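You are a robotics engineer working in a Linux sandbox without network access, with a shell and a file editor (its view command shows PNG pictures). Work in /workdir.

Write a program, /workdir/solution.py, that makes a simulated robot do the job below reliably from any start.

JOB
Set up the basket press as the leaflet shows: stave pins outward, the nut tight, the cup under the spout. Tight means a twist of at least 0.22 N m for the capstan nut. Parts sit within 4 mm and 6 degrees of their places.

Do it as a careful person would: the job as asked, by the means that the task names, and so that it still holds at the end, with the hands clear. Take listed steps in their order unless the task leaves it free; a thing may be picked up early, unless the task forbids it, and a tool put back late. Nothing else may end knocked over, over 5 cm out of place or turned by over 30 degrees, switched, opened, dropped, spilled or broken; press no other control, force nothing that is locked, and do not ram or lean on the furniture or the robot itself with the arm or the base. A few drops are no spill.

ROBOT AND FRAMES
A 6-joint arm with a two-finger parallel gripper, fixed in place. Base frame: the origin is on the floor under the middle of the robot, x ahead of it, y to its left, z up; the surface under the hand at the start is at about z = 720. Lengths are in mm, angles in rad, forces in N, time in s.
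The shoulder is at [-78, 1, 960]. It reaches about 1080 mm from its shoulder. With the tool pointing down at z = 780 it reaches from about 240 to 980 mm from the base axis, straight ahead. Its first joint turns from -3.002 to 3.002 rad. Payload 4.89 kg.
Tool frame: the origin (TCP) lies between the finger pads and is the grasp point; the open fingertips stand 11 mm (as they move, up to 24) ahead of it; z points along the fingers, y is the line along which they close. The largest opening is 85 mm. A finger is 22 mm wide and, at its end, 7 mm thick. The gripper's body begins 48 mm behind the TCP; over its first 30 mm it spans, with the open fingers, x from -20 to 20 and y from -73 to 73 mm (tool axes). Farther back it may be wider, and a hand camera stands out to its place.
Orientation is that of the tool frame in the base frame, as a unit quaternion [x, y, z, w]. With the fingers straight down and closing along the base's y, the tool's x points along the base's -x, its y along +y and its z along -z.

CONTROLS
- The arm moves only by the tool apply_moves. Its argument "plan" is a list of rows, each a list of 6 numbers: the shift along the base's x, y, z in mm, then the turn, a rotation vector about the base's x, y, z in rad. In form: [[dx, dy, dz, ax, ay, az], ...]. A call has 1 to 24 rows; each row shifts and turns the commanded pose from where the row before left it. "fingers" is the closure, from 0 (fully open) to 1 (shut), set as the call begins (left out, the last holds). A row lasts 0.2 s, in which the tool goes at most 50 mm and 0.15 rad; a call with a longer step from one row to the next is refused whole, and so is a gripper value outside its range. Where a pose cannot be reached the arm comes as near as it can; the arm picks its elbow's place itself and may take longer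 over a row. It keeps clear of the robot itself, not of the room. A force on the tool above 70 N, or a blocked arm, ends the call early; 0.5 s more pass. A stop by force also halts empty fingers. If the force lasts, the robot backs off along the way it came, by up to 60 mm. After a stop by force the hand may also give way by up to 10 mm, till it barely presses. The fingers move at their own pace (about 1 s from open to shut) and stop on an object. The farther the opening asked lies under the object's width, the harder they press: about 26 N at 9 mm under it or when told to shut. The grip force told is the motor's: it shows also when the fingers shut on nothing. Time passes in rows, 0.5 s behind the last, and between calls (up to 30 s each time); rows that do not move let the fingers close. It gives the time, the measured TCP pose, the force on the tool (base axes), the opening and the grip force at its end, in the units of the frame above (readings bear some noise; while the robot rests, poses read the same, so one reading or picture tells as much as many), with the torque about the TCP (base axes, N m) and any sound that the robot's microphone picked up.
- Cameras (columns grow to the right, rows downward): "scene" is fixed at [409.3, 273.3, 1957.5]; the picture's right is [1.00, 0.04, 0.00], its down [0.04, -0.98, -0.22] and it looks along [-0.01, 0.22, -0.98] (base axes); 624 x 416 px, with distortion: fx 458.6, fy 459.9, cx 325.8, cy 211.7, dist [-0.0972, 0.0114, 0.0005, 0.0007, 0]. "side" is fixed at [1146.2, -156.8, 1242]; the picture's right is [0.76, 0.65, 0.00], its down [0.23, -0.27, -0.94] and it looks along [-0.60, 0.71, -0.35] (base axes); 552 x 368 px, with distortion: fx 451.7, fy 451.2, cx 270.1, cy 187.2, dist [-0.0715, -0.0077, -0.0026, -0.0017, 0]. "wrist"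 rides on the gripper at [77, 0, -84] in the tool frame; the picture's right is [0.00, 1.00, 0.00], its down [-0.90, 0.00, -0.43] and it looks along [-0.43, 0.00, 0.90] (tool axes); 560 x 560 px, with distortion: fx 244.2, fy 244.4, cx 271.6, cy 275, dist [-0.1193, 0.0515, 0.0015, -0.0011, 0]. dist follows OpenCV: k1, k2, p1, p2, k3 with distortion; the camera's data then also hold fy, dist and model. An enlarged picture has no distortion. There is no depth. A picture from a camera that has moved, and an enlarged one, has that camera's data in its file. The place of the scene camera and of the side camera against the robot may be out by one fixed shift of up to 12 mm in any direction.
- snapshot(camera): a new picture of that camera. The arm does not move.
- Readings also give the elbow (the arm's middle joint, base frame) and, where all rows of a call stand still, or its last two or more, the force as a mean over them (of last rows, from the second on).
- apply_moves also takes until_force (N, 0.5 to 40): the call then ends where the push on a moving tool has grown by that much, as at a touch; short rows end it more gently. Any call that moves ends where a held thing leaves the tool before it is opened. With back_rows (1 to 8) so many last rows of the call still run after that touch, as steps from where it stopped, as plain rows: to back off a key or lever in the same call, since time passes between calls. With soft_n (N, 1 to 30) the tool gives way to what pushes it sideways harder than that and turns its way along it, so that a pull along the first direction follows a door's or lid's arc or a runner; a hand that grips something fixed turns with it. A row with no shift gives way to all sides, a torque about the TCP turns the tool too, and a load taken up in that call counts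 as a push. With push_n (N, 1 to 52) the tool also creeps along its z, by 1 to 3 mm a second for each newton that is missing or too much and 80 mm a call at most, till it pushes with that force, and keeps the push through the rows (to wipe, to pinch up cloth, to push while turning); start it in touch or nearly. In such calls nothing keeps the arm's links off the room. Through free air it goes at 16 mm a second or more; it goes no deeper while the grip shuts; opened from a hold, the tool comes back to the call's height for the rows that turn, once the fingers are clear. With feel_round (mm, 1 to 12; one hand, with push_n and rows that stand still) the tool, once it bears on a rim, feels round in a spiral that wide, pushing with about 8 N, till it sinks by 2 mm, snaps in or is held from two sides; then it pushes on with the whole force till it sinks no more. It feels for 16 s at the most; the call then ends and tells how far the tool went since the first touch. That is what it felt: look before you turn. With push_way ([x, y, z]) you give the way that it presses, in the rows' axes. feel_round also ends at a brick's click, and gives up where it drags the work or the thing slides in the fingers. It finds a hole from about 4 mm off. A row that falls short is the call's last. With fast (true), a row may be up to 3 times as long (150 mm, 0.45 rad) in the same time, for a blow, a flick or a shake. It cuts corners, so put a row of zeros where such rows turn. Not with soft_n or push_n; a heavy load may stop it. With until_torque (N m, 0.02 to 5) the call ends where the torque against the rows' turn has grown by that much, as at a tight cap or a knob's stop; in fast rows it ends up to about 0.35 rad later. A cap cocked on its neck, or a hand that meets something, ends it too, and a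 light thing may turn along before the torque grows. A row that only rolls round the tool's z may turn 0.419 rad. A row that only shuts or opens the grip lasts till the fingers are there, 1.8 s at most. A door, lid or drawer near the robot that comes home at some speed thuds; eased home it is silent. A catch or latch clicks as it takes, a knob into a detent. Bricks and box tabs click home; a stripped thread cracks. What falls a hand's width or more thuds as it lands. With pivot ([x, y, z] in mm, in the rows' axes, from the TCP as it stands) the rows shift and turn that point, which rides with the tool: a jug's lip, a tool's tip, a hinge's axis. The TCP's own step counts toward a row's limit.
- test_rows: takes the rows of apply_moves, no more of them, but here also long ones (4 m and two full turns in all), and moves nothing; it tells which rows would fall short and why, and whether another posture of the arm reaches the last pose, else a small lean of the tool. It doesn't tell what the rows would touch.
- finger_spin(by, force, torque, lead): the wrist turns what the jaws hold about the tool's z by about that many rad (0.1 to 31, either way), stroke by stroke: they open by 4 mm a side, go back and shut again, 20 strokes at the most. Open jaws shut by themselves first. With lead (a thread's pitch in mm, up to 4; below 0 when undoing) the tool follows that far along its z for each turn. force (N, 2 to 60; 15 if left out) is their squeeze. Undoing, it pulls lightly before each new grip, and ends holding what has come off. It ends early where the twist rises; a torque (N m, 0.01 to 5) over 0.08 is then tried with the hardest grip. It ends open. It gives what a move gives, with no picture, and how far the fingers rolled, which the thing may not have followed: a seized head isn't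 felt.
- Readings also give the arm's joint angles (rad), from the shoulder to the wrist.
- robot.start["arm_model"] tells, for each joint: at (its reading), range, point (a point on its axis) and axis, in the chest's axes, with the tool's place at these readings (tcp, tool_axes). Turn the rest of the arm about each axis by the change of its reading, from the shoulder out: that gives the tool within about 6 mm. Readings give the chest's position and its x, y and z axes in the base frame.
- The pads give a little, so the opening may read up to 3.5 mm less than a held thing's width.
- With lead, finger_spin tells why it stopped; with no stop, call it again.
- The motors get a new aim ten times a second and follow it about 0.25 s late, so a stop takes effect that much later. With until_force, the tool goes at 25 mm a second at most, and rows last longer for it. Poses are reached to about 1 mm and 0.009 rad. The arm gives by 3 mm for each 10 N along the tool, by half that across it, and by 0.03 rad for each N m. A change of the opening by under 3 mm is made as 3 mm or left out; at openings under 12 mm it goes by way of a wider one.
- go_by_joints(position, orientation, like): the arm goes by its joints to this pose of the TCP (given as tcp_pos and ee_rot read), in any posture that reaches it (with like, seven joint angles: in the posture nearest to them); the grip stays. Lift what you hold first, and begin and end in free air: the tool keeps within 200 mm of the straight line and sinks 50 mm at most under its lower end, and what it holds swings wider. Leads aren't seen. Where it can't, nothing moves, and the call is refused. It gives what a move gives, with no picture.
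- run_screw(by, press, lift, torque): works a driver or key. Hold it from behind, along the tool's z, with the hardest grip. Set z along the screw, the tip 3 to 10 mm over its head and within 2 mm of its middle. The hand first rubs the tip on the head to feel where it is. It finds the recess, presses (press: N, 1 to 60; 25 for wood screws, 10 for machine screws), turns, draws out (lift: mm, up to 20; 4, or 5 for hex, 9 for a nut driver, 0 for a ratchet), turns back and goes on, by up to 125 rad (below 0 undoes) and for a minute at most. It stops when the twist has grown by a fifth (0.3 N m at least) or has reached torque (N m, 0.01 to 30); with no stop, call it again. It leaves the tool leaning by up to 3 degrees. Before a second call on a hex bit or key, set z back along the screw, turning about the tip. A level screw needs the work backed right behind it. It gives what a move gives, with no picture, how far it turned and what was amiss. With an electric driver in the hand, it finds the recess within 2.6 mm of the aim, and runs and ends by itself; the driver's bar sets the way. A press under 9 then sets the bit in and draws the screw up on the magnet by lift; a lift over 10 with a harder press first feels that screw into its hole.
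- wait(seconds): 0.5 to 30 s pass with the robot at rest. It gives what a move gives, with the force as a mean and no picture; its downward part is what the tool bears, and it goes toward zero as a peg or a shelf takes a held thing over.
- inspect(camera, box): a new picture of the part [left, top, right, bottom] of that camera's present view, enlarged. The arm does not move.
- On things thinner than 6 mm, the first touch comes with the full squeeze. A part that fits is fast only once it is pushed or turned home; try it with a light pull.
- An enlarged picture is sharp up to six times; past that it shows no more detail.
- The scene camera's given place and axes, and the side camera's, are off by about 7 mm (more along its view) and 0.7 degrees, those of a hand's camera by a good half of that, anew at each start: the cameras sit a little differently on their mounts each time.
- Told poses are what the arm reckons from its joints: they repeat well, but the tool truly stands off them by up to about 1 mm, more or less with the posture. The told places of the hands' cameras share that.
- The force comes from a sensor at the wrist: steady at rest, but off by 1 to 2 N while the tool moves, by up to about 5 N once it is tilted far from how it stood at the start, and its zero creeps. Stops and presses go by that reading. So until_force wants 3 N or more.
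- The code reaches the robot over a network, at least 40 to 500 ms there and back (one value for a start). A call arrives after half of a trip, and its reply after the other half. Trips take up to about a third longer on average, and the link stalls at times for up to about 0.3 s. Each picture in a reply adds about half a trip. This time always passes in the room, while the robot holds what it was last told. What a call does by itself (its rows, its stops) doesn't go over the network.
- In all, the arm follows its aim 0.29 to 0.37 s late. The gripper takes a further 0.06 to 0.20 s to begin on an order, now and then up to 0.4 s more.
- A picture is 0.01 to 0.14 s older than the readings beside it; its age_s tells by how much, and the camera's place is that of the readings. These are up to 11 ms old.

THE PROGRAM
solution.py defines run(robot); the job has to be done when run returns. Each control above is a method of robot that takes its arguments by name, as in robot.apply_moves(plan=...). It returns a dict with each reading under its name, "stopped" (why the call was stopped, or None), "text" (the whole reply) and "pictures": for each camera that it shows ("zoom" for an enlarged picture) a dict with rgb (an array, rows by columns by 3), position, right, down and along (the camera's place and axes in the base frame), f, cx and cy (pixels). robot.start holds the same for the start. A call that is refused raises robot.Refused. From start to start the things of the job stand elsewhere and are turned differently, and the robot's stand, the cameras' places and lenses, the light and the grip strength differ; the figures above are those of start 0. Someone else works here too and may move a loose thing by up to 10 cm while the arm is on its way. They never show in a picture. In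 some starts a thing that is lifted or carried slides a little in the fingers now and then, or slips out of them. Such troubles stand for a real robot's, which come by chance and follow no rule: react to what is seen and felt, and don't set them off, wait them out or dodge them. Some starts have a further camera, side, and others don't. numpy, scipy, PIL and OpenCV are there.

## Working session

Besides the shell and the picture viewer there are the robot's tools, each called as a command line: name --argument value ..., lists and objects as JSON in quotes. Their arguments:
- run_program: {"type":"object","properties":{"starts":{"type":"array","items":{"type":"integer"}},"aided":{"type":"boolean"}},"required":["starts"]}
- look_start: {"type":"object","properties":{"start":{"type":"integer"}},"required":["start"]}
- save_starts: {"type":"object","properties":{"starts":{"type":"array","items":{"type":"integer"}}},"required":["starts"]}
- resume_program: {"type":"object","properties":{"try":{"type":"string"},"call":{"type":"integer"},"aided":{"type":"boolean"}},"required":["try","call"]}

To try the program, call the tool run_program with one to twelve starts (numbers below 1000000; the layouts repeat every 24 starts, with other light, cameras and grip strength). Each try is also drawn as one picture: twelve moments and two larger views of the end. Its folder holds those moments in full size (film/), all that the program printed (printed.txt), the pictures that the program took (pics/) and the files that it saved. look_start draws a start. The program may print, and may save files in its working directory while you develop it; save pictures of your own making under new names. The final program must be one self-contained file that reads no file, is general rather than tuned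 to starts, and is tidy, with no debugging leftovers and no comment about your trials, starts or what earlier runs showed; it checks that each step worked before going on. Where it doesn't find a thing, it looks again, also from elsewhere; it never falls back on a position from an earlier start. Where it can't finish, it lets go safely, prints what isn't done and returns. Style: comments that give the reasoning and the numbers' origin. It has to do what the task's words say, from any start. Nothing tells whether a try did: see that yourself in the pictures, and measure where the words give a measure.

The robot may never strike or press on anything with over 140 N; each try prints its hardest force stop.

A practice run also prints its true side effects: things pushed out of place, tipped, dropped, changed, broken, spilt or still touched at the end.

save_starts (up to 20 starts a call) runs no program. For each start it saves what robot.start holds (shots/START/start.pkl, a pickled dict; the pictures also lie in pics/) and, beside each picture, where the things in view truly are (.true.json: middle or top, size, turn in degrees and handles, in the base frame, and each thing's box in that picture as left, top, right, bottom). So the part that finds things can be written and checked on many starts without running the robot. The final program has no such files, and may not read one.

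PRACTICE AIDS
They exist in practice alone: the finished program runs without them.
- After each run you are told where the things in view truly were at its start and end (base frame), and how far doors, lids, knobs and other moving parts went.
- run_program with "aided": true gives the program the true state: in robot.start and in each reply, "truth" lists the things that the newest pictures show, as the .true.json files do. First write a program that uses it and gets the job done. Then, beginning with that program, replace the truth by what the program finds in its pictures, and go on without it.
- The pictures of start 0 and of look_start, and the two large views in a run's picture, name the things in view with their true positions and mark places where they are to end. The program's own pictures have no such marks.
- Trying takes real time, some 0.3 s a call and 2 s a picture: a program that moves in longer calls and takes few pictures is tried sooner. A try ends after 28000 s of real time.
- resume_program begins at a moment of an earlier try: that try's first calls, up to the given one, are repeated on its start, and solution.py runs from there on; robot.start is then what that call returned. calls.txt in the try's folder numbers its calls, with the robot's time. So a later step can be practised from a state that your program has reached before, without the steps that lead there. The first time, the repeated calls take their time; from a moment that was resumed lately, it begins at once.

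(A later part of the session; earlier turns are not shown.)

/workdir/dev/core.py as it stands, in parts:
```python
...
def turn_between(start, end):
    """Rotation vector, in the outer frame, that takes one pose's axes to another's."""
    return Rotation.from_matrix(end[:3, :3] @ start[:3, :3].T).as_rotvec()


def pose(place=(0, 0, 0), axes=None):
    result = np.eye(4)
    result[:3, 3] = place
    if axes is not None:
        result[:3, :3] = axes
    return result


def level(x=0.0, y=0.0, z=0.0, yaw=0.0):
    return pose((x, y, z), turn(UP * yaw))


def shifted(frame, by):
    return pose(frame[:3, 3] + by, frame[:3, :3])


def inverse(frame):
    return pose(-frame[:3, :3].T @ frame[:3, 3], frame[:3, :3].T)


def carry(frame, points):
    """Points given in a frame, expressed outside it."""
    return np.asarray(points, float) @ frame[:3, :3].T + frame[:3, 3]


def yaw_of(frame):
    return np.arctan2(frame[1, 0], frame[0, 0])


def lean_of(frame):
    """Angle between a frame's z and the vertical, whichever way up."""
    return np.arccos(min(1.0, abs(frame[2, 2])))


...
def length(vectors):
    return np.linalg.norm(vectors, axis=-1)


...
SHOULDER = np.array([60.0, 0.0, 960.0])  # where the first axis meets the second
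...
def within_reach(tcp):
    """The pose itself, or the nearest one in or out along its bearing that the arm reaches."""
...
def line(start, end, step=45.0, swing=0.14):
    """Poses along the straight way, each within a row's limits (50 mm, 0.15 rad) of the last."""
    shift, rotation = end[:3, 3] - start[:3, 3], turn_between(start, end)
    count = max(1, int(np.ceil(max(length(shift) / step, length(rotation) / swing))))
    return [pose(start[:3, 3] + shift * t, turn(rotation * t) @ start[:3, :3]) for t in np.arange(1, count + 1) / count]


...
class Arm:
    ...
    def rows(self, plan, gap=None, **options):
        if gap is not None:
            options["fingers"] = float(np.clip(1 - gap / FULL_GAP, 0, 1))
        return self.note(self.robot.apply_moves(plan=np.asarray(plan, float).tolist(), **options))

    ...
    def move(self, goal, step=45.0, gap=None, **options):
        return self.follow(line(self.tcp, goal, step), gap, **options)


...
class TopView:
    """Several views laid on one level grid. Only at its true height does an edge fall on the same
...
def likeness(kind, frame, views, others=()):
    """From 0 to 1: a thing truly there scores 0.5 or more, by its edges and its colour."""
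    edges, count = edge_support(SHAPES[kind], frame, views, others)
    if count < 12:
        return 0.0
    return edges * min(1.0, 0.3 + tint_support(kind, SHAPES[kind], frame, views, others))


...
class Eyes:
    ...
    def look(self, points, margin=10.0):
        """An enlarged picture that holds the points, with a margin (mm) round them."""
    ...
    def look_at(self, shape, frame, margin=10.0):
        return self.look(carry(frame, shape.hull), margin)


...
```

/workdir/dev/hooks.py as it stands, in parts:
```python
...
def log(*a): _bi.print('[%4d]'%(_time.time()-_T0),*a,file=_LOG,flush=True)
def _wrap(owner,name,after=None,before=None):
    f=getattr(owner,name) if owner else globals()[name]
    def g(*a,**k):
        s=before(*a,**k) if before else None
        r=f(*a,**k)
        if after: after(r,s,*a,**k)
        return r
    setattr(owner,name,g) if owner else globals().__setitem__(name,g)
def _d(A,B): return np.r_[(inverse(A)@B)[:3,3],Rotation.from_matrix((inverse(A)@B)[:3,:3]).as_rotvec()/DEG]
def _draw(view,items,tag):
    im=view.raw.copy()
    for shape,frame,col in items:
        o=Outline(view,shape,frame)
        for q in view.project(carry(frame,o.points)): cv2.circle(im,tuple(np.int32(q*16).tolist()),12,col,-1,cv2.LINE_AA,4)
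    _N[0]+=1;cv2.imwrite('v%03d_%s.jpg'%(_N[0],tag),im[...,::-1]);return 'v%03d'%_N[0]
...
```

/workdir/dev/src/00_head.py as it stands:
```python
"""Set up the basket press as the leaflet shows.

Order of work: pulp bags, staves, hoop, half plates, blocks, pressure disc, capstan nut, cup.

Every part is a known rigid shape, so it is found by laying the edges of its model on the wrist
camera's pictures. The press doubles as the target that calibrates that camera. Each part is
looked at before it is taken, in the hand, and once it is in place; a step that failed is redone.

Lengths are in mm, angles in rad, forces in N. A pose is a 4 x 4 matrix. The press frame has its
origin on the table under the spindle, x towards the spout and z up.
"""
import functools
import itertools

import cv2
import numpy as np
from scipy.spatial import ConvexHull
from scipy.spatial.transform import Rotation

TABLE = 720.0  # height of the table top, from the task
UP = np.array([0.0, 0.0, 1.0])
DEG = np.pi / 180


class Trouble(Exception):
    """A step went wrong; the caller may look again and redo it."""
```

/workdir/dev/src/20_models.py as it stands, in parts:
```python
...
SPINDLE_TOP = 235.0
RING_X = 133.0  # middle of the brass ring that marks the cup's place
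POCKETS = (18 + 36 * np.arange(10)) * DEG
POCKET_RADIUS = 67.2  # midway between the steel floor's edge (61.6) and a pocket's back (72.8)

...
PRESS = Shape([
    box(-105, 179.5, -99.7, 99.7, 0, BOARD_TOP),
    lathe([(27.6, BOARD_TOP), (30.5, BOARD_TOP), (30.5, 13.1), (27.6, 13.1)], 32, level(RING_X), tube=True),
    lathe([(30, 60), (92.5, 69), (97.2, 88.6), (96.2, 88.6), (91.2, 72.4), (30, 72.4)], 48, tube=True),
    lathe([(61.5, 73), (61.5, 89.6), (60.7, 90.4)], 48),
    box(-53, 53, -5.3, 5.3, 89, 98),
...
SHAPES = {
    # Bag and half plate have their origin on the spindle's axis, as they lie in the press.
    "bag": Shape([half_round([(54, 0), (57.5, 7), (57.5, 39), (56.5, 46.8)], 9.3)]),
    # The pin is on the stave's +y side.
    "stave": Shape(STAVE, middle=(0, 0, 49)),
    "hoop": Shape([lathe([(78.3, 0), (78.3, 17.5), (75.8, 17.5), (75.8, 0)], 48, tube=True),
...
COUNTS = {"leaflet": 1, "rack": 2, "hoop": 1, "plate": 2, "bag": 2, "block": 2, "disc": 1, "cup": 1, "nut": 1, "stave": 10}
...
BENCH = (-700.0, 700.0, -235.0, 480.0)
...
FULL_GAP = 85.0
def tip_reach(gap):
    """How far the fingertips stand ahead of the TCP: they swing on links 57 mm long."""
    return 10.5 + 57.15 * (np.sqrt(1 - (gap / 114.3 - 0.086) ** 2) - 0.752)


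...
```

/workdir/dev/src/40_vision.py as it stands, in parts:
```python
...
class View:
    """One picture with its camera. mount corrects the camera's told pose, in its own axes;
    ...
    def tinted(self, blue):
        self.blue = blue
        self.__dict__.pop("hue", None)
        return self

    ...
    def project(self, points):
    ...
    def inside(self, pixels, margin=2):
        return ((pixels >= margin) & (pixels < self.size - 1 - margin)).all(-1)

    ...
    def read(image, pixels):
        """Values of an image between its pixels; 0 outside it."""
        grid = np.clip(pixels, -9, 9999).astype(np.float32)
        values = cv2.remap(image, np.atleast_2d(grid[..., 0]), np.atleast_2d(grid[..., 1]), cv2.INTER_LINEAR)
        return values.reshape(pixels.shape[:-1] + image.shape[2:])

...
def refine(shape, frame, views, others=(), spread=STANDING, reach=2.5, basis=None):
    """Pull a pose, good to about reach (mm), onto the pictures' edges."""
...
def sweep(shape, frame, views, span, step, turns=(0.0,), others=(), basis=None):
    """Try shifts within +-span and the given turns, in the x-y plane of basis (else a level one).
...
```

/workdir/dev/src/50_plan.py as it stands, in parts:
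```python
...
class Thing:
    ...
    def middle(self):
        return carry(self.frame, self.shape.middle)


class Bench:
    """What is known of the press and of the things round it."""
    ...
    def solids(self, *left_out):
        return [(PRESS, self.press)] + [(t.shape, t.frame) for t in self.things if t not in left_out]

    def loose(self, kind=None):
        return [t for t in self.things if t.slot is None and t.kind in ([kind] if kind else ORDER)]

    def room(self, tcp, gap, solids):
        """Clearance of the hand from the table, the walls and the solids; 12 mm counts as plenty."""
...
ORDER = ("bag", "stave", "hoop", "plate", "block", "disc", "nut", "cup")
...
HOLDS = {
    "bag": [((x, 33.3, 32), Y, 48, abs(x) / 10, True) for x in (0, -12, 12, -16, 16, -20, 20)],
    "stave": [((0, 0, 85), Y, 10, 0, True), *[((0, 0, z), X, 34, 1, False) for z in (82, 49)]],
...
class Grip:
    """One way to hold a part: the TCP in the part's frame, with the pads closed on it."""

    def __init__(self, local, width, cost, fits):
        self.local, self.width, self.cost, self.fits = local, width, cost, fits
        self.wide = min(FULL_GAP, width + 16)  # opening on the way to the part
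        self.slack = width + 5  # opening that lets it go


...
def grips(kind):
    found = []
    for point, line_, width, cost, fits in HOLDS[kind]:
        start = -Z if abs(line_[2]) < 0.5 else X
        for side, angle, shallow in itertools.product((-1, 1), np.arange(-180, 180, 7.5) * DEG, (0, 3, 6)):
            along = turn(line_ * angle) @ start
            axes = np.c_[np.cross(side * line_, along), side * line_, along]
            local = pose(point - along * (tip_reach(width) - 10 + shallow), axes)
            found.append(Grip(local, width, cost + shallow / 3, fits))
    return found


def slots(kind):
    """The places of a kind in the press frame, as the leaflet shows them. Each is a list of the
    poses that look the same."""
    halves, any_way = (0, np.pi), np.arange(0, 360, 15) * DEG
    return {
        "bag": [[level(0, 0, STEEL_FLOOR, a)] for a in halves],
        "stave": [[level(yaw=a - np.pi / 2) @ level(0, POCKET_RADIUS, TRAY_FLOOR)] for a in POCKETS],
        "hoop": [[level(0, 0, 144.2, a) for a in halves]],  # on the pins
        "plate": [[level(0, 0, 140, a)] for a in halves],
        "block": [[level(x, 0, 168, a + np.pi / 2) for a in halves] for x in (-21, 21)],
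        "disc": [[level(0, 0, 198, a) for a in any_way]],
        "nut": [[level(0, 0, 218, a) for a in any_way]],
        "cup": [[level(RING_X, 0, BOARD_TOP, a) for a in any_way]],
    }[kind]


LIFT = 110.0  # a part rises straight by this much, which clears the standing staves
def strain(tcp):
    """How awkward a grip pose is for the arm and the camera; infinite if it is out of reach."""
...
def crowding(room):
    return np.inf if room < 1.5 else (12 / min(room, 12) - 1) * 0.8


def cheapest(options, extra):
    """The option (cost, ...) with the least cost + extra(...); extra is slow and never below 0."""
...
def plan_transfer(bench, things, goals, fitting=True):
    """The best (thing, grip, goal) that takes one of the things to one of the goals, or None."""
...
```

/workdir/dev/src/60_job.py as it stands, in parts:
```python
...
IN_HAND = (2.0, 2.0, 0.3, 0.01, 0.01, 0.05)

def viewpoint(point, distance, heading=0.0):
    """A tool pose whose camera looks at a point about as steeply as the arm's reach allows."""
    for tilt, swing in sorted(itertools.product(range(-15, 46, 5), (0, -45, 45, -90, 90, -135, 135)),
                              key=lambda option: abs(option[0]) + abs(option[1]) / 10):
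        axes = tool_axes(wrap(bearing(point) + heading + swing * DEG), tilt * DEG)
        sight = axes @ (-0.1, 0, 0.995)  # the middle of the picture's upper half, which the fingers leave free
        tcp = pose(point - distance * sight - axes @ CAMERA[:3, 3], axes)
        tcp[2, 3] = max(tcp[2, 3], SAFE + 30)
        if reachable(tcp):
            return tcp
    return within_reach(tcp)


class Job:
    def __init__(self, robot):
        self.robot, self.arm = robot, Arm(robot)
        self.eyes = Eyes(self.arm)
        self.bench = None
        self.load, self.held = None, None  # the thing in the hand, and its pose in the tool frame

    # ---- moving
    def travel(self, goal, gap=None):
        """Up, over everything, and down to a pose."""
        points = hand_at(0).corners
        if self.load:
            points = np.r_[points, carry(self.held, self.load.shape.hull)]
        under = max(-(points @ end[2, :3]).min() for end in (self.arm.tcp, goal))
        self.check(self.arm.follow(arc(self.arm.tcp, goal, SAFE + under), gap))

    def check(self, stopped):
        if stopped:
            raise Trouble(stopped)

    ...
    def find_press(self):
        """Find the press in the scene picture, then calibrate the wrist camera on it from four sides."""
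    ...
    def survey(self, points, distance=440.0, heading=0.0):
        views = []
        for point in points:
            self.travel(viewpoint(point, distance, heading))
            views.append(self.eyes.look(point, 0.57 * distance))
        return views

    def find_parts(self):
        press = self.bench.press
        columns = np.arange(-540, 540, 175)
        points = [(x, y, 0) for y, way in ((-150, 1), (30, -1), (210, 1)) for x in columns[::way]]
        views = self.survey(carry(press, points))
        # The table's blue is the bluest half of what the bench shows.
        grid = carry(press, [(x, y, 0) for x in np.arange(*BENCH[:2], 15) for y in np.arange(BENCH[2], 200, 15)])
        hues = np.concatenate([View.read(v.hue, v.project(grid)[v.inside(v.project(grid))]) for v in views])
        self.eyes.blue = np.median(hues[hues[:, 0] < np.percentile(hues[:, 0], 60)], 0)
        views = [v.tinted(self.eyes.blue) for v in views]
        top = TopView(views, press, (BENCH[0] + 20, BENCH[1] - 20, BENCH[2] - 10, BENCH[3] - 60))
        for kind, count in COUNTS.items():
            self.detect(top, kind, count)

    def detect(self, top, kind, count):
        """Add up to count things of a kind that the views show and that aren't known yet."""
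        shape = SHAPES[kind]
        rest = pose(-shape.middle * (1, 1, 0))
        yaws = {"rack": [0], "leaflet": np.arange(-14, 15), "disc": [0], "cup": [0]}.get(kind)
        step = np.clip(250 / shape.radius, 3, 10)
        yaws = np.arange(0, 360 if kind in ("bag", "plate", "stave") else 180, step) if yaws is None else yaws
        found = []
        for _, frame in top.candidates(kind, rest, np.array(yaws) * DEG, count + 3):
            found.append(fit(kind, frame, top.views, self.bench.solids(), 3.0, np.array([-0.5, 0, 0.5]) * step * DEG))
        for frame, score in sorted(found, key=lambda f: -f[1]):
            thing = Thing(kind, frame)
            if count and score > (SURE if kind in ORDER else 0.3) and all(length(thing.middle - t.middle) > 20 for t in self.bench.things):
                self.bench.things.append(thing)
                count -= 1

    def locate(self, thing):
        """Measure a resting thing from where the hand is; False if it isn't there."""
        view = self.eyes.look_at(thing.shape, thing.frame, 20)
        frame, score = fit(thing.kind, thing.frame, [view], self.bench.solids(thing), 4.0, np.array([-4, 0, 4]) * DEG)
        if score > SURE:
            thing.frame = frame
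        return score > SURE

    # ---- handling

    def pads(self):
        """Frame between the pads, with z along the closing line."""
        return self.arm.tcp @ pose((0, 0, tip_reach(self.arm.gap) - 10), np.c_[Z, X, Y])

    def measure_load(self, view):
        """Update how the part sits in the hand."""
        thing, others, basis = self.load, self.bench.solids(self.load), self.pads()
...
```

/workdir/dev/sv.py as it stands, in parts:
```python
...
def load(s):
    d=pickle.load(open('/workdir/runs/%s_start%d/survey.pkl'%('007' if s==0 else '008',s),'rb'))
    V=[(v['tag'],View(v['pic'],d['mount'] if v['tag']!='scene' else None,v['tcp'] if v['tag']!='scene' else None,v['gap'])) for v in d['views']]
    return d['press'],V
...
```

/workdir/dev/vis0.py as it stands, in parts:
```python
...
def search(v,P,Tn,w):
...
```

View /tmp/b.png

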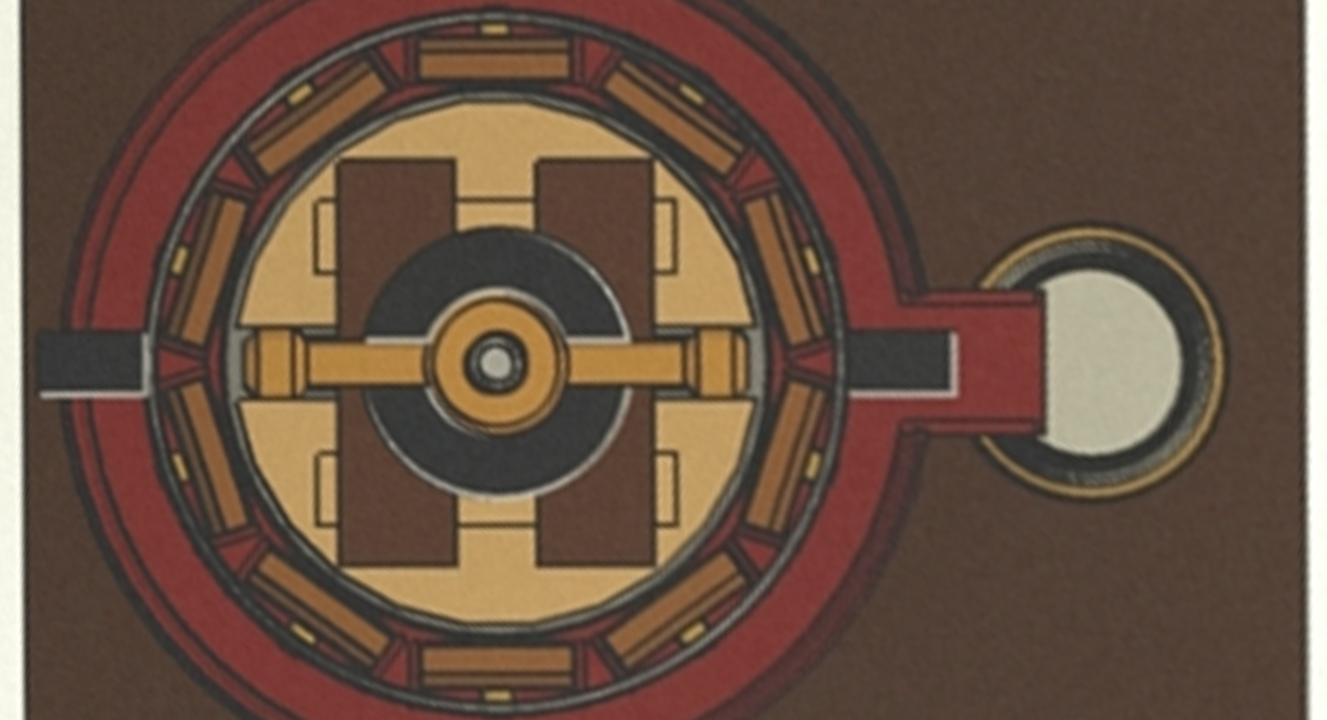

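```bash
cd /workdir/dev
sed -i 's/^RING_X = 133.0/RING_X = 132.7/; s/^POCKET_RADIUS = 67.2 /POCKET_RADIUS = 67.1 /' src/20_models.py
python3 - <<'EOF'
p='/workdir/dev/src/50_plan.py';s=open(p).read()
s=s.replace("for x in (-21, 21)]","for x in (-22, 22)]")
s=s.replace('''    "bag": [((x, 33.3, 32), Y, 48, abs(x) / 10, True) for x in (0, -12, 12, -16, 16, -20, 20)],''',
'''    "bag": [((x, 9.3 + width / 2, 32), Y, width, abs(x) / 10, abs(x) < 25) for x, width in
            ((0, 48), (-16, 48), (16, 48), (-20, 47.6), (20, 47.6), (-30, 45), (30, 45), (-37, 42), (37, 42))],''')
s=s.replace('''    def __init__(self, local, width, cost, fits):
        self.local, self.width, self.cost, self.fits = local, width, cost, fits
        self.wide = min(FULL_GAP, width + 16)  # opening on the way to the part
        self.slack = width + 5  # opening that lets it go
''','''    def __init__(self, local, width, cost, fits, margin):
        self.local, self.width, self.cost, self.fits = local, width, cost, fits
        self.wide = width + 2 * margin  # opening on the way to the part
        self.slack = width + 5  # opening that lets it go
''')
s=s.replace('''            found.append(Grip(local, width, cost + shallow / 3, fits))
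''','''            found += [Grip(local, width, cost + shallow / 3 + more, fits, margin) for margin, more in ((8, 0), (4, 1.5))]
''')
s+='''def free_spots(bench, thing, count=10):
    """Places on the table, in easy reach, that lie farthest from everything else."""
    grid = np.array([(x, y, 0) for x in np.arange(BENCH[0] + 150, BENCH[1] - 200, 15.0)
                     for y in np.arange(BENCH[2] + 30, BENCH[3] - 150, 15.0)])
    free = grid[:, 1] - BENCH[2] + 30  # the hand may overhang the table's front edge, the part may not
    points = carry(bench.press, grid)
    for shape, frame in bench.solids(thing):
        free = np.minimum(free, KDTree(carry(frame, shape.cloud[::3])[:, :2]).query(points[:, :2])[0])
    extent = length((thing.shape.hull - thing.shape.middle)[:, :2]).max()
    distance = length(points[:, :2] - SHOULDER[:2])
    merit = np.minimum(free - extent, 90) - 0.5 * np.maximum(np.abs(distance - 620) - 120, 0)
    merit -= 0.02 * length(points[:, :2] - thing.middle[:2])
    merit[(free < extent + 12) | (grid[:, 1] < BENCH[2] + extent + 20)] = -np.inf
    spots = []
    while len(spots) < count and merit.max() > -np.inf:
        spots.append(points[merit.argmax()])
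        merit[length(points - spots[-1]) < 60] = -np.inf
    return spots


def upright_at(spot, shape):
    return [level(*spot, yaw) @ pose(-shape.middle * (1, 1, 0)) for yaw in np.arange(0, 360, 30) * DEG]


def plan_aside(bench, thing, goals):
    """A (grip, goal) that sets a thing down elsewhere, such that it can go on to one of the goals."""
    start = thing.frame
    for spot in free_spots(bench, thing):
        poses = upright_at(spot, thing.shape)
        for _ in range(4):
            plan = plan_transfer(bench, [thing], poses, fitting=False) if poses else None
            if not plan:
                break
            thing.frame = plan[2]
            onward = not goals or plan_transfer(bench, [thing], goals)
            thing.frame = start
            if onward:
                return plan[1:]
            poses = [p for p in poses if p is not plan[2]]
    return None


'''
open(p,'w').write(s)
p='/workdir/dev/src/00_head.py';s=open(p).read()
s=s.replace("import ConvexHull","import ConvexHull, KDTree");open(p,'w').write(s)

p='/workdir/dev/src/60_job.py';s=open(p).read()
s=s[:s.index('    # ---- handling')]
s+='''    def search(self, kind, near):
        """Look for missing things of a kind: round a point first, then all over the bench."""
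        press, missing = self.bench.press, lambda: COUNTS[kind] - sum(t.kind == kind for t in self.bench.things)
        if near is not None:
            x, y, _ = carry(inverse(press), near)
            views = self.survey(carry(press, [(x + dx, y + dy, 0) for dx, dy in ((-70, -70), (70, -70), (70, 70), (-70, 70))]))
            self.detect(TopView(views, press, (x - 220, x + 220, y - 220, y + 220)), kind, missing())
        if missing():
            self.detect(self.survey_bench(), kind, missing())

    def forget(self, thing):
        self.bench.things.remove(thing)
        self.last_seen[thing.kind] = thing.middle

    # ---- handling

    def pads(self):
        """Frame between the pads, with z along the closing line."""
        return self.arm.tcp @ pose((0, 0, tip_reach(self.arm.gap) - 10), np.c_[Z, X, Y])

    def carry_to(self, frame, step=45.0, **options):
        """Move the held part straight to a pose; returns why the arm stopped early, or None."""
        stopped = self.arm.move(frame @ inverse(self.held), step, **options)
        self.load.frame = self.arm.tcp @ self.held
        if abs(self.arm.gap - self.grip.width) > 4:
            raise Trouble(f"the {self.load.kind} has left the fingers")
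        return stopped

    def pick(self, thing, grip):
        self.travel(shifted(thing.frame @ grip.local, LIFT * UP), grip.wide)
        planned = thing.frame
        if not self.locate(thing):
            self.forget(thing)
            raise Trouble(f"the {thing.kind} isn't where it was")
        goal = thing.frame @ grip.local
        if length(turn_between(planned, thing.frame)) > 0.3 or self.bench.room(goal, grip.wide, self.bench.solids(thing)) < 0.5:
            raise Trouble(f"the {thing.kind} needs another grip")
        self.check(self.arm.move(shifted(goal, (LIFT - 10) * UP)))
        self.check(self.arm.move(shifted(goal, 8 * UP), until_force=5))
        self.check(self.arm.move(goal, until_force=5))
        self.arm.rows([STILL] * 3, 0)
        self.load, self.grip = thing, grip
        # The pads centre the part and square it up; along them it stays where it was seen.
        off = inverse(self.pads()) @ thing.frame @ grip.local @ inverse(self.arm.tcp) @ self.pads()
        self.held = inverse(self.arm.tcp) @ self.pads() @ level(*off[:2, 3], 0, yaw_of(off)) @ inverse(self.pads()) @ self.arm.tcp @ inverse(grip.local)
        if abs(self.arm.gap - grip.width) > 3:
            self.load = None
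            raise Trouble(f"the fingers closed to {self.arm.gap} mm on the {thing.kind}")
        view = self.eyes.look_at(thing.shape, thing.frame, 20)
        seen = refine(thing.shape, self.arm.tcp @ self.held, [view], self.bench.solids(thing), IN_HAND, 2.0, self.pads())
        self.seen = inverse(self.arm.tcp) @ seen
        start = self.arm.tcp @ self.held
        self.check(self.carry_to(shifted(start, 12 * UP), 4))
        self.check(self.carry_to(shifted(start, LIFT * UP), 25))

    def check_load(self):
        """See whether the part has slid in the fingers, and allow for it. One picture tells a change
        far better than a pose, so it is held against the one taken as the fingers closed."""
        thing, before, pads = self.load, self.arm.tcp @ self.seen, self.pads()
        views, others = [self.eyes.look_at(thing.shape, before, 20)], self.bench.solids(thing)
        now = sweep(thing.shape, before, views, 12, 1.5, np.arange(-15, 16, 3) * DEG, others, pads)
        now = refine(thing.shape, now, views, others, IN_HAND, 2.0, pads)
        if likeness(thing.kind, now, views, others) < likeness(thing.kind, before, views, others) + 0.12:
            return False
        change = inverse(self.arm.tcp) @ now @ inverse(self.seen)
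        self.held, self.seen = change @ self.held, change @ self.seen
        return True

    def local_press(self):
        """The press as it shows from here, which takes out the arm's error in this posture."""
        press, view = self.bench.press, self.eyes.look(self.bench.press[:3, 3] + 80 * UP, 110)
        others = self.bench.solids(self.load)[1:] + [(self.load.shape, self.arm.tcp @ self.held)]
        seen = refine(PRESS, press, [view], others, (0.7, 0.7, 0.3, 1e-6, 1e-6, 0.001), 1.5)
        return seen if length(seen[:3, 3] - press[:3, 3]) < 1.5 else press

    def lower(self, goal):
        """Lower the part until it bears on something; returns how far above the goal that is."""
        self.carry_to(shifted(goal, -5 * UP), 2.0, until_force=4)
        return carry(self.load.frame, self.load.shape.middle)[2] - carry(goal, self.load.shape.middle)[2]

    def let_go(self):
        self.load.frame = self.arm.tcp @ self.held
        self.arm.rows([STILL] * 3, self.grip.slack)
        self.load = None
        self.check(self.arm.move(shifted(self.arm.tcp, 30 * UP), 6))
        self.check(self.arm.move(within_reach(shifted(self.arm.tcp, 70 * UP)), 30))

    def set_down(self, goal):
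        """Stand the held part on the table."""
        thing = self.load
        self.travel(shifted(goal, LIFT * UP) @ inverse(self.held))
        self.check_load()
        self.check(self.carry_to(shifted(goal, (LIFT - 5) * UP)))
        self.check(self.carry_to(shifted(goal, 10 * UP), until_force=4))
        self.lower(goal)
        self.let_go()
        thing.frame = goal
        if not self.locate(thing):
            self.forget(thing)

    def insert(self, slot):
        """Bring the held part over its place and seat it there."""
        thing = self.load
        clear, mouth, pokes = ENTRIES[thing.kind]
        aside = self.bench.press[:3, 0] * (50 if thing.kind == "cup" else 0)  # the spout overhangs the cup's place
        goal = self.bench.press @ slot
        self.travel(shifted(goal, aside + clear * UP) @ inverse(self.held))
        if self.check_load() and (strain(goal @ inverse(self.held)) == np.inf or self.bench.room(
                goal @ inverse(self.held), self.grip.slack, self.bench.solids(thing)) < 1):
            raise Trouble(f"the {thing.kind} has slid too far in the fingers")
        self.check(self.carry_to(shifted(goal, aside + (clear - 4) * UP)))
        self.check(self.carry_to(shifted(goal, aside + (mouth + 7) * UP), until_force=4))
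        goal = self.local_press() @ slot
        for poke in pokes:
            aim = goal @ pose((*poke, 0))
            self.check(self.carry_to(shifted(aim, (mouth + 5) * UP), until_force=6))
            self.check(self.carry_to(shifted(aim, (mouth + 2.5) * UP), until_force=6))
            if self.lower(aim) < (3.5 if thing.kind != "nut" else 99):
                return
            self.carry_to(shifted(self.load.frame, 4 * UP))
        raise Trouble(f"the {thing.kind} doesn't go down into its place")

    def place(self, slot):
        thing = self.load
        self.insert(slot)
        if thing.kind == "nut":
            return self.screw(slot)
        if thing.kind == "cup":
            self.arm.rows([STILL] * 3, self.grip.slack + 8)
            self.grip = Grip(self.grip.local, self.grip.width + 8, 0, True, 0)
        self.let_go()
        goal = self.bench.press @ slot
        thing.frame = goal
        if not self.locate(thing):
            self.forget(thing)
            raise Trouble(f"the {thing.kind} isn't seen in its place")
        # The task allows 4 mm and 6 degrees; the rest is left for the error of measuring.
        if length(thing.middle - carry(goal, thing.shape.middle)) > 2.8 or (
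                thing.kind not in ("disc", "cup") and length(turn_between(goal, thing.frame)) > 4 * DEG):
            raise Trouble(f"the {thing.kind} is off its place")
        thing.slot = slot

    def screw(self, slot):
        raise Trouble("no nut routine yet")

    # ---- the steps

    def open_slots(self, kind):
        taken = [t.slot for t in self.bench.things if t.kind == kind and t.slot is not None]
        return [slot for alike in slots(kind) if not any(np.allclose(a, b) for a in alike for b in taken) for slot in alike]

    def move_aside(self, thing, goals):
        plan = plan_aside(self.bench, thing, goals)
        if plan:
            self.pick(thing, plan[0])
            self.set_down(plan[1])
        return bool(plan)

    def advance(self, kind):
        """Put one part of a kind in its place, or make that easier."""
        bench = self.bench
        if not bench.loose(kind):
            self.search(kind, self.last_seen.pop(kind, None))
        things, goals = bench.loose(kind), [bench.press @ slot for slot in self.open_slots(kind)]
        if not things:
            raise Trouble(f"no {kind} is to be seen")
        plan = plan_transfer(bench, things, goals)
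        if plan:
            self.pick(*plan[:2])
            self.place(inverse(bench.press) @ plan[2])
        elif not any(self.move_aside(thing, goals) for thing in things):
            # It can't be taken at all: clear away its nearest neighbour.
            apart = lambda other: min(length(other.middle - thing.middle) for thing in things)
            neighbours = sorted((t for t in bench.loose() if t.kind != kind and apart(t) < 180), key=apart)
            if not any(self.move_aside(other, None) for other in neighbours):
                raise Trouble(f"no way is found to take the {kind}")

    def recover(self):
        """Get the hand empty and clear after something went wrong."""
        thing = self.load
        if thing and abs(self.arm.gap - self.grip.width) > 4:
            self.load = None
            self.forget(thing)
        elif not thing and self.arm.reply["grip_force"] > 5:
            self.arm.rows([STILL] * 3, self.arm.gap + 12)
        self.arm.move(within_reach(shifted(self.arm.tcp, max(0, TABLE + 260 - self.arm.tcp[2, 3]) * UP)), 15)
        if self.load:
            self.check_load()
            others = self.bench.solids(thing)
            poses = [p for spot in free_spots(self.bench, thing) for p in upright_at(spot, thing.shape)]
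            options = [(strain(p @ inverse(self.held)) + index / 12, p) for index, p in enumerate(poses)]
            best = cheapest(options, lambda p: crowding(self.bench.room(p @ inverse(self.held), self.grip.slack, others)))
            if not best:
                raise Trouble(f"no place is found to set the {thing.kind} down")
            self.set_down(best[0])

    def do_step(self, kind):
        troubles = []
        for _ in range(8 + 3 * COUNTS[kind]):
            try:
                if troubles and self.upset:
                    self.recover()
                    self.upset = False
                if not self.open_slots(kind):
                    return
                self.advance(kind)
            except Trouble as trouble:
                troubles.append(trouble)
                self.upset = True
                print(f"Trying again: {trouble}.")
        raise Trouble(f"the {kind} step failed again and again")

    def work(self):
        self.find_press()
        self.find_parts()
        for kind in ORDER:
            self.do_step(kind)


'''
old=s[s.index('    def find_parts(self):'):s.index('    def detect(')]
s=s.replace(old,'''    def survey_bench(self):
        press = self.bench.press
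        columns = np.arange(-540, 540, 175)
        views = self.survey(carry(press, [(x, y, 0) for y, way in ((-150, 1), (30, -1), (210, 1)) for x in columns[::way]]))
        if not any(self.eyes.blue):
            # The table's blue is the bluest half of what the bench shows.
            grid = carry(press, [(x, y, 0) for x in np.arange(*BENCH[:2], 15) for y in np.arange(BENCH[2], 200, 15)])
            hues = np.concatenate([View.read(v.hue, v.project(grid)[v.inside(v.project(grid))]) for v in views])
            self.eyes.blue = np.median(hues[hues[:, 0] < np.percentile(hues[:, 0], 60)], 0)
            views = [v.tinted(self.eyes.blue) for v in views]
        return TopView(views, press, (BENCH[0] + 20, BENCH[1] - 20, BENCH[2] - 10, BENCH[3] - 60))

    def find_parts(self):
        top = self.survey_bench()
        for kind, count in COUNTS.items():
            self.detect(top, kind, count)

''')
s=s.replace('''        self.load, self.held = None, None  # the thing in the hand, and its pose in the tool frame
''','''        self.load, self.grip = None, None  # the thing in the hand
        self.held, self.seen = None, None  # its pose in the tool frame: as reckoned, and as the camera shows it
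        self.last_seen, self.upset = {}, False
''')
s=s.replace('''def viewpoint(''','''STILL = [0.0] * 6

# For each kind: the height over its seat that clears the parts round it, the height of the opening
# that it has to find, and the shifts (along its own x and y) tried in turn if it lands on the rim.
RING = [(0, 0)] + [(r * np.cos(a), r * np.sin(a)) for r in (1.8, 3.2) for a in np.arange(0, 360, 60) * DEG]
ENTRIES = {
    "bag": (70, 8, [(0, 0), (0, 2)]),
    "stave": (110, 18.5, [(0, 0), (1, 0), (-1, 0), (0, 0.7), (0, -0.7), (2, 0), (-2, 0), (1, 0.7), (-1, 0.7),
                          (1, -0.7), (-1, -0.7), (3, 0), (-3, 0)]),
    "hoop": (60, 26, RING),
    "plate": (70, 4, RING[:7]),
    "block": (50, 4, RING[:1]),
    "disc": (60, 37, RING),
    "nut": (40, 17, RING[:1]),
    "cup": (90, 1, RING[:1]),
}


def viewpoint(''')
open(p,'w').write(s)
EOF
cat > e6.py <<'EOF'
def _fit(r,s,kind,frame,views,*a,**k):
    if len(views)==1: log('   fit',kind,'moved',_d(frame,r[0]),'score %.2f'%r[1],_draw(views[0],[(SHAPES[kind],r[0],(0,255,0))],kind))
    elif _DET[0]>1: log('   cand',kind,carry(inverse(_JOB[0].bench.press),carry(r[0],SHAPES[kind].middle)),'score %.2f'%r[1])
_wrap(None,'fit',_fit)
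_DET=[0];_LAST=[None];_LK=[]
_wrap(Eyes,'look',lambda r,s,*a,**k:_LAST.__setitem__(0,r))
_wrap(None,'likeness',lambda r,s,k,f,*a:_LK.append((r,f)))
def _cl(r,s,j):
    (a,now),(b,before)=_LK[-2:]
    log('   load','SLIP' if r else 'ok',_d(before,now),'now %.2f before %.2f'%(a,b),'seen-held',_d(j.held,j.seen),_draw(_LAST[0],[(j.load.shape,before,(255,0,0)),(j.load.shape,now,(0,255,0))],'held'))
_wrap(Job,'check_load',_cl)
_wrap(Job,'local_press',lambda r,s,j:log('   press',_d(j.bench.press,r)[:3]))
_wrap(Job,'lower',lambda r,s,j,g:log('   lower %.1f'%r,'F',j.arm.force))
_wrap(Job,'find_press',lambda r,s,j:log('press',r,j.bench.press[:3,3],yaw_of(j.bench.press)))
def _fp(r,s,j):
    _DET[0]=2;log('found',{k:sum(t.kind==k for t in j.bench.things) for k in COUNTS if sum(t.kind==k for t in j.bench.things)!=COUNTS[k]},len(j.bench.things))
    _pk.dump(dict(press=j.bench.press,things=[(t.kind,t.frame) for t in j.bench.things]),open('found.pkl','wb'))
_wrap(Job,'find_parts',_fp)
_wrap(Job,'pick',None,lambda j,t,g:log('PICK',t.kind,carry(inverse(j.bench.press),t.middle),'tilt %.0f'%(-np.arcsin((t.frame@g.local)[2,0])/DEG),'pad',carry(g.local,[0,0,tip_reach(g.width)-10]),'w',g.width,g.wide,'call',_CALLS[0]))
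_wrap(Job,'insert',None,lambda j,s:log('  INSERT',s[:3,3],round(yaw_of(s)/DEG),'call',_CALLS[0]))
_wrap(Job,'set_down',None,lambda j,g:log('  SETDOWN',(inverse(j.bench.press)@g)[:3,3],'call',_CALLS[0]))
_wrap(Job,'search',None,lambda j,k,n:log('SEARCH',k,n))
def _state(j,kind):
    log('STEP',kind,'call',_CALLS[0]);_pk.dump(dict(call=_CALLS[0],press=j.bench.press,mount=j.eyes.mount,blue=j.eyes.blue,things=[(t.kind,t.frame,t.slot) for t in j.bench.things]),open('state_%s.pkl'%kind,'wb'))
_wrap(Job,'do_step',None,_state)
def print(*a): log('PRINT',*a)
_CALLS=[0]
class _Count:
    def __init__(s,r): s.r=r;s.start=r.start;s.Refused=r.Refused
    def __getattr__(s,n):
        f=getattr(s.r,n)
        def g(**k):
            _CALLS[0]+=1;return f(**k)
        return g
def _restore(j,st):
    j.bench=Bench(np.array(st['press']));j.eyes.mount=np.array(st['mount']);j.eyes.blue=np.array(st['blue']);_CALLS[0]=st['call'];_DET[0]=2
    for k,f,sl in st['things']:
        t=Thing(k,np.array(f));t.slot=None if sl is None else np.array(sl);j.bench.things.append(t)
def run(robot):
    j=Job(_Count(robot))
    try: j.work();log('DONE')
    except Trouble as e: log('GAVE UP',e)
    except Exception: log(_tb.format_exc())
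EOF
python3 build.py hooks.py e6.py; cat > t8.py <<'EOF'
from sv import *
import time
GT=pickle.load(open('gt.pkl','rb'))
for s in map(int,sys.argv[1:]):
    P,V=load(s)
    B=Bench(P);B.things=[Thing(k,T) for k,T in GT[s]]+[Thing('rack',P@level(-280,y)) for y in (-20.3,84.7)]
    out=[];t00=time.time()
    for kind in ORDER:
        free=list(slots(kind))
        while free:
            t0=time.time();goals=[P@T for sl in free for T in sl]
            r=plan_transfer(B,B.loose(kind),goals)
            if r is None:
                for t in B.loose(kind):
                    r=plan_aside(B,t,goals)
                    if r: out.append('%s aside(r%d tilt%d w%d %.0fs)'%(kind,length(t.middle[:2]-SHOULDER[:2]),lean_of(t.frame@r[0].local)/DEG,r[0].width,time.time()-t0));t.frame=r[1];break
                if r: continue
                t=B.loose(kind)[0];g=goals[0];out.append('%s STUCK r=%d %s %.0fs'%(kind,length(t.middle[:2]-SHOULDER[:2]),carry(inverse(P),t.middle).round(),time.time()-t0))
            else: t,gr,g=r
            t.frame=g;t.slot=1;free=[sl for sl in free if not any(np.allclose(P@T,g) for T in sl)]
    print(s,out,'%.0fs'%(time.time()-t00),flush=True)
EOF
(timeout 500 python3 t8.py 0 1 2 3 4 5 6 > /tmp/o1 2>&1 & timeout 500 python3 t8.py 7 8 9 10 16 17 > /tmp/o2 2>&1; wait; cat /tmp/o1 /tmp/o2)
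```

```text
0 ['stave aside(r854 tilt0 w10 0s)'] 18s
1 ['bag aside(r725 tilt22 w42 10s)', 'bag aside(r590 tilt15 w42 9s)', 'stave aside(r972 tilt22 w34 0s)'] 33s
2 ['stave aside(r956 tilt15 w34 0s)'] 15s
3 [] 13s
4 [] 17s
5 [] 16s
6 ['stave aside(r736 tilt0 w10 0s)'] 15s
7 ['stave aside(r921 tilt7 w34 0s)', 'stave aside(r1045 tilt45 w34 0s)'] 17s
8 [] 14s
9 [] 15s
10 [] 16s
16 ['stave aside(r907 tilt7 w34 0s)', 'hoop aside(r1051 tilt29 w2 1s)'] 15s
17 ['hoop aside(r1053 tilt30 w2 1s)'] 14s
```

run_program --starts '[0,2,4,5]'

```text
start 0: the program ran to its end; ended at 1571 s after 1157 calls; force stops 0; side effects: none; picture: runs/011_start0/film.png
truly, at the start (base frame, mm): press stave middle [252.0, 820.0, 769.0], turned 85.0 degrees; press stave middle [357.0, 455.0, 769.0], turned 23.0 degrees; press stave middle [286.0, 585.0, 769.0], turned -53.0 degrees; press stave middle [115.0, 783.0, 769.0], turned 106.0 degrees; press stave middle [430.0, 769.0, 769.0], turned 69.0 degrees; press stave middle [48.0, 440.0, 769.0], turned 17.0 degrees; press stave middle [289.0, 652.0, 769.0], turned 57.0 degrees; press stave middle [302.0, 748.0, 769.0], turned 33.0 degrees; press stave middle [222.0, 639.0, 769.0], turned -25.0 degrees; press stave middle [142.0, 640.0, 769.0], turned 53.0 degrees; steel hoop middle [831.0, 629.0, 729.0], turned 85.0 degrees; pulp bag middle [-39.0, 493.0, 745.0], turned 61.0 degrees; half plate middle [675.0, 417.0, 734.0], turned -126.0 degrees; pressing block middle [514.0, 406.0, 735.0], turned 93.0 degrees; pulp bag middle [236.0, 480.0, 745.0], turned 154.0 degrees; half plate middle [808.0, 442.0, 734.0], turned -12.0 degrees
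truly, at the end (base frame, mm): press stave middle [389.0, 553.0, 841.0], turned 144.0 degrees; press stave middle [388.0, 667.0, 841.0], turned 36.0 degrees; press stave middle [497.0, 588.0, 841.0], turned -108.0 degrees; press stave middle [472.0, 553.0, 841.0], turned -144.0 degrees; press stave middle [431.0, 680.0, 841.0], turned 0.0 degrees; press stave middle [364.0, 588.0, 841.0], turned 108.0 degrees; press stave middle [363.0, 632.0, 841.0], turned 72.0 degrees; press stave middle [497.0, 631.0, 841.0], turned -71.0 degrees; press stave middle [431.0, 540.0, 841.0], turned 180.0 degrees; press stave middle [471.0, 667.0, 841.0], turned -36.0 degrees; steel hoop middle [431.0, 611.0, 873.0], turned 0.0 degrees; pulp bag middle [430.0, 577.0, 835.0], turned 180.0 degrees; half plate middle [429.0, 578.0, 874.0], turned -180.0 degrees; pressing block middle [453.0, 610.0, 903.0], turned 1.0 degrees; pulp bag middle [429.0, 643.0, 835.0], turned 1.0 degrees; half plate middle [429.0, 644.0, 874.0], turned 0.0 degrees

start 2: the program ran to its end; ended at 1906 s after 1069 calls; force stops 0; side effects: bp stave4 on the floor; picture: runs/011_start2/film.png
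truly, at the start (base frame, mm): press stave middle [641.0, 273.0, 769.0], turned -10.0 degrees; press stave middle [491.0, 202.0, 769.0], turned 119.0 degrees; press stave middle [846.0, 458.0, 769.0], turned -105.0 degrees; press stave middle [743.0, 103.0, 769.0], turned -148.0 degrees; press stave middle [834.0, 15.0, 769.0], turned 132.0 degrees; press stave middle [889.0, 472.0, 769.0], turned 96.0 degrees; press stave middle [882.0, 130.0, 769.0], turned -22.0 degrees; press stave middle [572.0, 395.0, 769.0], turned -166.0 degrees; press stave middle [856.0, -40.0, 769.0], turned -120.0 degrees; press stave middle [519.0, 107.0, 769.0], turned 9.0 degrees; steel hoop middle [918.0, -391.0, 729.0], turned -85.0 degrees; pulp bag middle [588.0, 486.0, 745.0], turned -100.0 degrees; half plate middle [746.0, -413.0, 734.0], turned -85.0 degrees; pressing block middle [614.0, 124.0, 735.0], turned 90.0 degrees; pulp bag middle [565.0, 220.0, 745.0], turned 101.0 degrees; half plate middle [608.0, -336.0, 734.0], turned 64.0 degrees
truly, at the end (base frame, mm): press stave middle [732.0, -97.0, 841.0], turned -162.0 degrees; press stave middle [732.0, 37.0, 841.0], turned -18.0 degrees; press stave middle [780.0, -30.0, 841.0], turned -90.0 degrees; press stave middle [688.0, 38.0, 841.0], turned 18.0 degrees; press stave middle [218.0, 464.0, 7.0], turned 56.0 degrees; press stave middle [549.0, 557.0, 728.0], turned -149.0 degrees; press stave middle [653.0, -71.0, 841.0], turned 126.0 degrees; press stave middle [639.0, -30.0, 841.0], turned 90.0 degrees; press stave middle [767.0, 12.0, 841.0], turned -54.0 degrees; press stave middle [653.0, 11.0, 841.0], turned 54.0 degrees; steel hoop middle [918.0, -391.0, 729.0], turned -85.0 degrees; pulp bag middle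 [676.0, -29.0, 835.0], turned 89.0 degrees; half plate middle [746.0, -413.0, 734.0], turned -85.0 degrees; pressing block middle [579.0, 520.0, 745.0], turned 90.0 degrees; pulp bag middle [744.0, -30.0, 835.0], turned -94.0 degrees; half plate middle [608.0, -336.0, 734.0], turned 64.0 degrees

start 4: the program ran to its end; ended at 1993 s after 1562 calls; force stops 0; side effects: bp stave4 on the floor; picture: runs/011_start4/film.png
truly, at the start (base frame, mm): press stave middle [1.0, 861.0, 769.0], turned -145.0 degrees; press stave middle [-161.0, 502.0, 769.0], turned 46.0 degrees; press stave middle [-137.0, 754.0, 769.0], turned -176.0 degrees; press stave middle [67.0, 812.0, 769.0], turned 38.0 degrees; press stave middle [213.0, 480.0, 769.0], turned 116.0 degrees; press stave middle [-89.0, 856.0, 769.0], turned -167.0 degrees; press stave middle [-34.0, 563.0, 769.0], turned -63.0 degrees; press stave middle [-102.0, 542.0, 769.0], turned -138.0 degrees; press stave middle [208.0, 825.0, 769.0], turned -123.0 degrees; press stave middle [150.0, 661.0, 769.0], turned -175.0 degrees; steel hoop middle [711.0, 807.0, 729.0], turned 40.0 degrees; pulp bag middle [6.0, 486.0, 745.0], turned -10.0 degrees; half plate middle [512.0, 509.0, 734.0], turned 72.0 degrees; pressing block middle [125.0, 483.0, 735.0], turned 153.0 degrees; pulp bag middle [269.0, 503.0, 745.0], turned -90.0 degrees; half plate middle [773.0, 618.0, 734.0], turned -179.0 degrees
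truly, at the end (base frame, mm): press stave middle [280.0, 590.0, 841.0], turned 180.0 degrees; press stave middle [213.0, 682.0, 841.0], turned 72.0 degrees; press stave middle [347.0, 638.0, 841.0], turned -108.0 degrees; press stave middle [321.0, 717.0, 841.0], turned -36.0 degrees; press stave middle [207.0, 353.0, 17.0], turned -14.0 degrees; press stave middle [239.0, 602.0, 841.0], turned 144.0 degrees; press stave middle [-128.0, 621.0, 728.0], turned 175.0 degrees; press stave middle [347.0, 682.0, 841.0], turned -72.0 degrees; press stave middle [214.0, 638.0, 841.0], turned 108.0 degrees; press stave middle [239.0, 717.0, 841.0], turned 36.0 degrees; steel hoop middle [711.0, 807.0, 729.0], turned 40.0 degrees; pulp bag middle [281.0, 694.0, 835.0], turned 0.0 degrees; half plate middle [512.0, 509.0, 734.0], turned 72.0 degrees; pressing block middle [125.0, 483.0, 735.0], turned 153.0 degrees; pulp bag middle [280.0, 626.0, 835.0], turned 177.0 degrees; half plate middle [773.0, 618.0, 734.0], turned -179.0 degrees

start 5: the program ran to its end; ended at 2942 s after 1651 calls; force stops 0; side effects: none; picture: runs/011_start5/film.png
truly, at the start (base frame, mm): press stave middle [200.0, 458.0, 769.0], turned 168.0 degrees; press stave middle [431.0, 628.0, 769.0], turned -149.0 degrees; press stave middle [135.0, 541.0, 769.0], turned 89.0 degrees; press stave middle [455.0, 194.0, 769.0], turned 138.0 degrees; press stave middle [377.0, 337.0, 769.0], turned -151.0 degrees; press stave middle [527.0, 383.0, 769.0], turned -101.0 degrees; press stave middle [378.0, 600.0, 769.0], turned 156.0 degrees; press stave middle [322.0, 607.0, 769.0], turned -139.0 degrees; press stave middle [541.0, 606.0, 769.0], turned 141.0 degrees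; press stave middle [687.0, 380.0, 769.0], turned -15.0 degrees; steel hoop middle [977.0, 68.0, 729.0], turned -179.0 degrees; pulp bag middle [288.0, 378.0, 745.0], turned 70.0 degrees; half plate middle [653.0, -43.0, 734.0], turned 175.0 degrees; pressing block middle [511.0, 137.0, 735.0], turned -111.0 degrees; pulp bag middle [429.0, 279.0, 745.0], turned -130.0 degrees; half plate middle [782.0, -124.0, 734.0], turned 6.0 degrees
truly, at the end (base frame, mm): press stave middle [692.0, 201.0, 841.0], turned -117.0 degrees; press stave middle [641.0, 303.0, 841.0], turned -9.0 degrees; press stave middle [661.0, 171.0, 841.0], turned -153.0 degrees; press stave middle [559.0, 222.0, 841.0], turned 99.0 degrees; press stave middle [699.0, 245.0, 841.0], turned -81.0 degrees; press stave middle [567.0, 265.0, 841.0], turned 63.0 degrees; press stave middle [660.0, 413.0, 737.0], turned -109.0 degrees; press stave middle [679.0, 283.0, 841.0], turned -45.0 degrees; press stave middle [619.0, 164.0, 841.0], turned 171.0 degrees; press stave middle [469.0, 432.0, 737.0], turned 32.0 degrees; steel hoop middle [977.0, 68.0, 729.0], turned -179.0 degrees; pulp bag middle [605.0, 209.0, 835.0], turned 133.0 degrees; half plate middle [653.0, -43.0, 734.0], turned 175.0 degrees; pressing block middle [511.0, 137.0, 735.0], turned -111.0 degrees; pulp bag middle [652.0, 257.0, 835.0], turned -45.0 degrees; half plate middle [782.0, -124.0, 734.0], turned 6.0 degrees
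```

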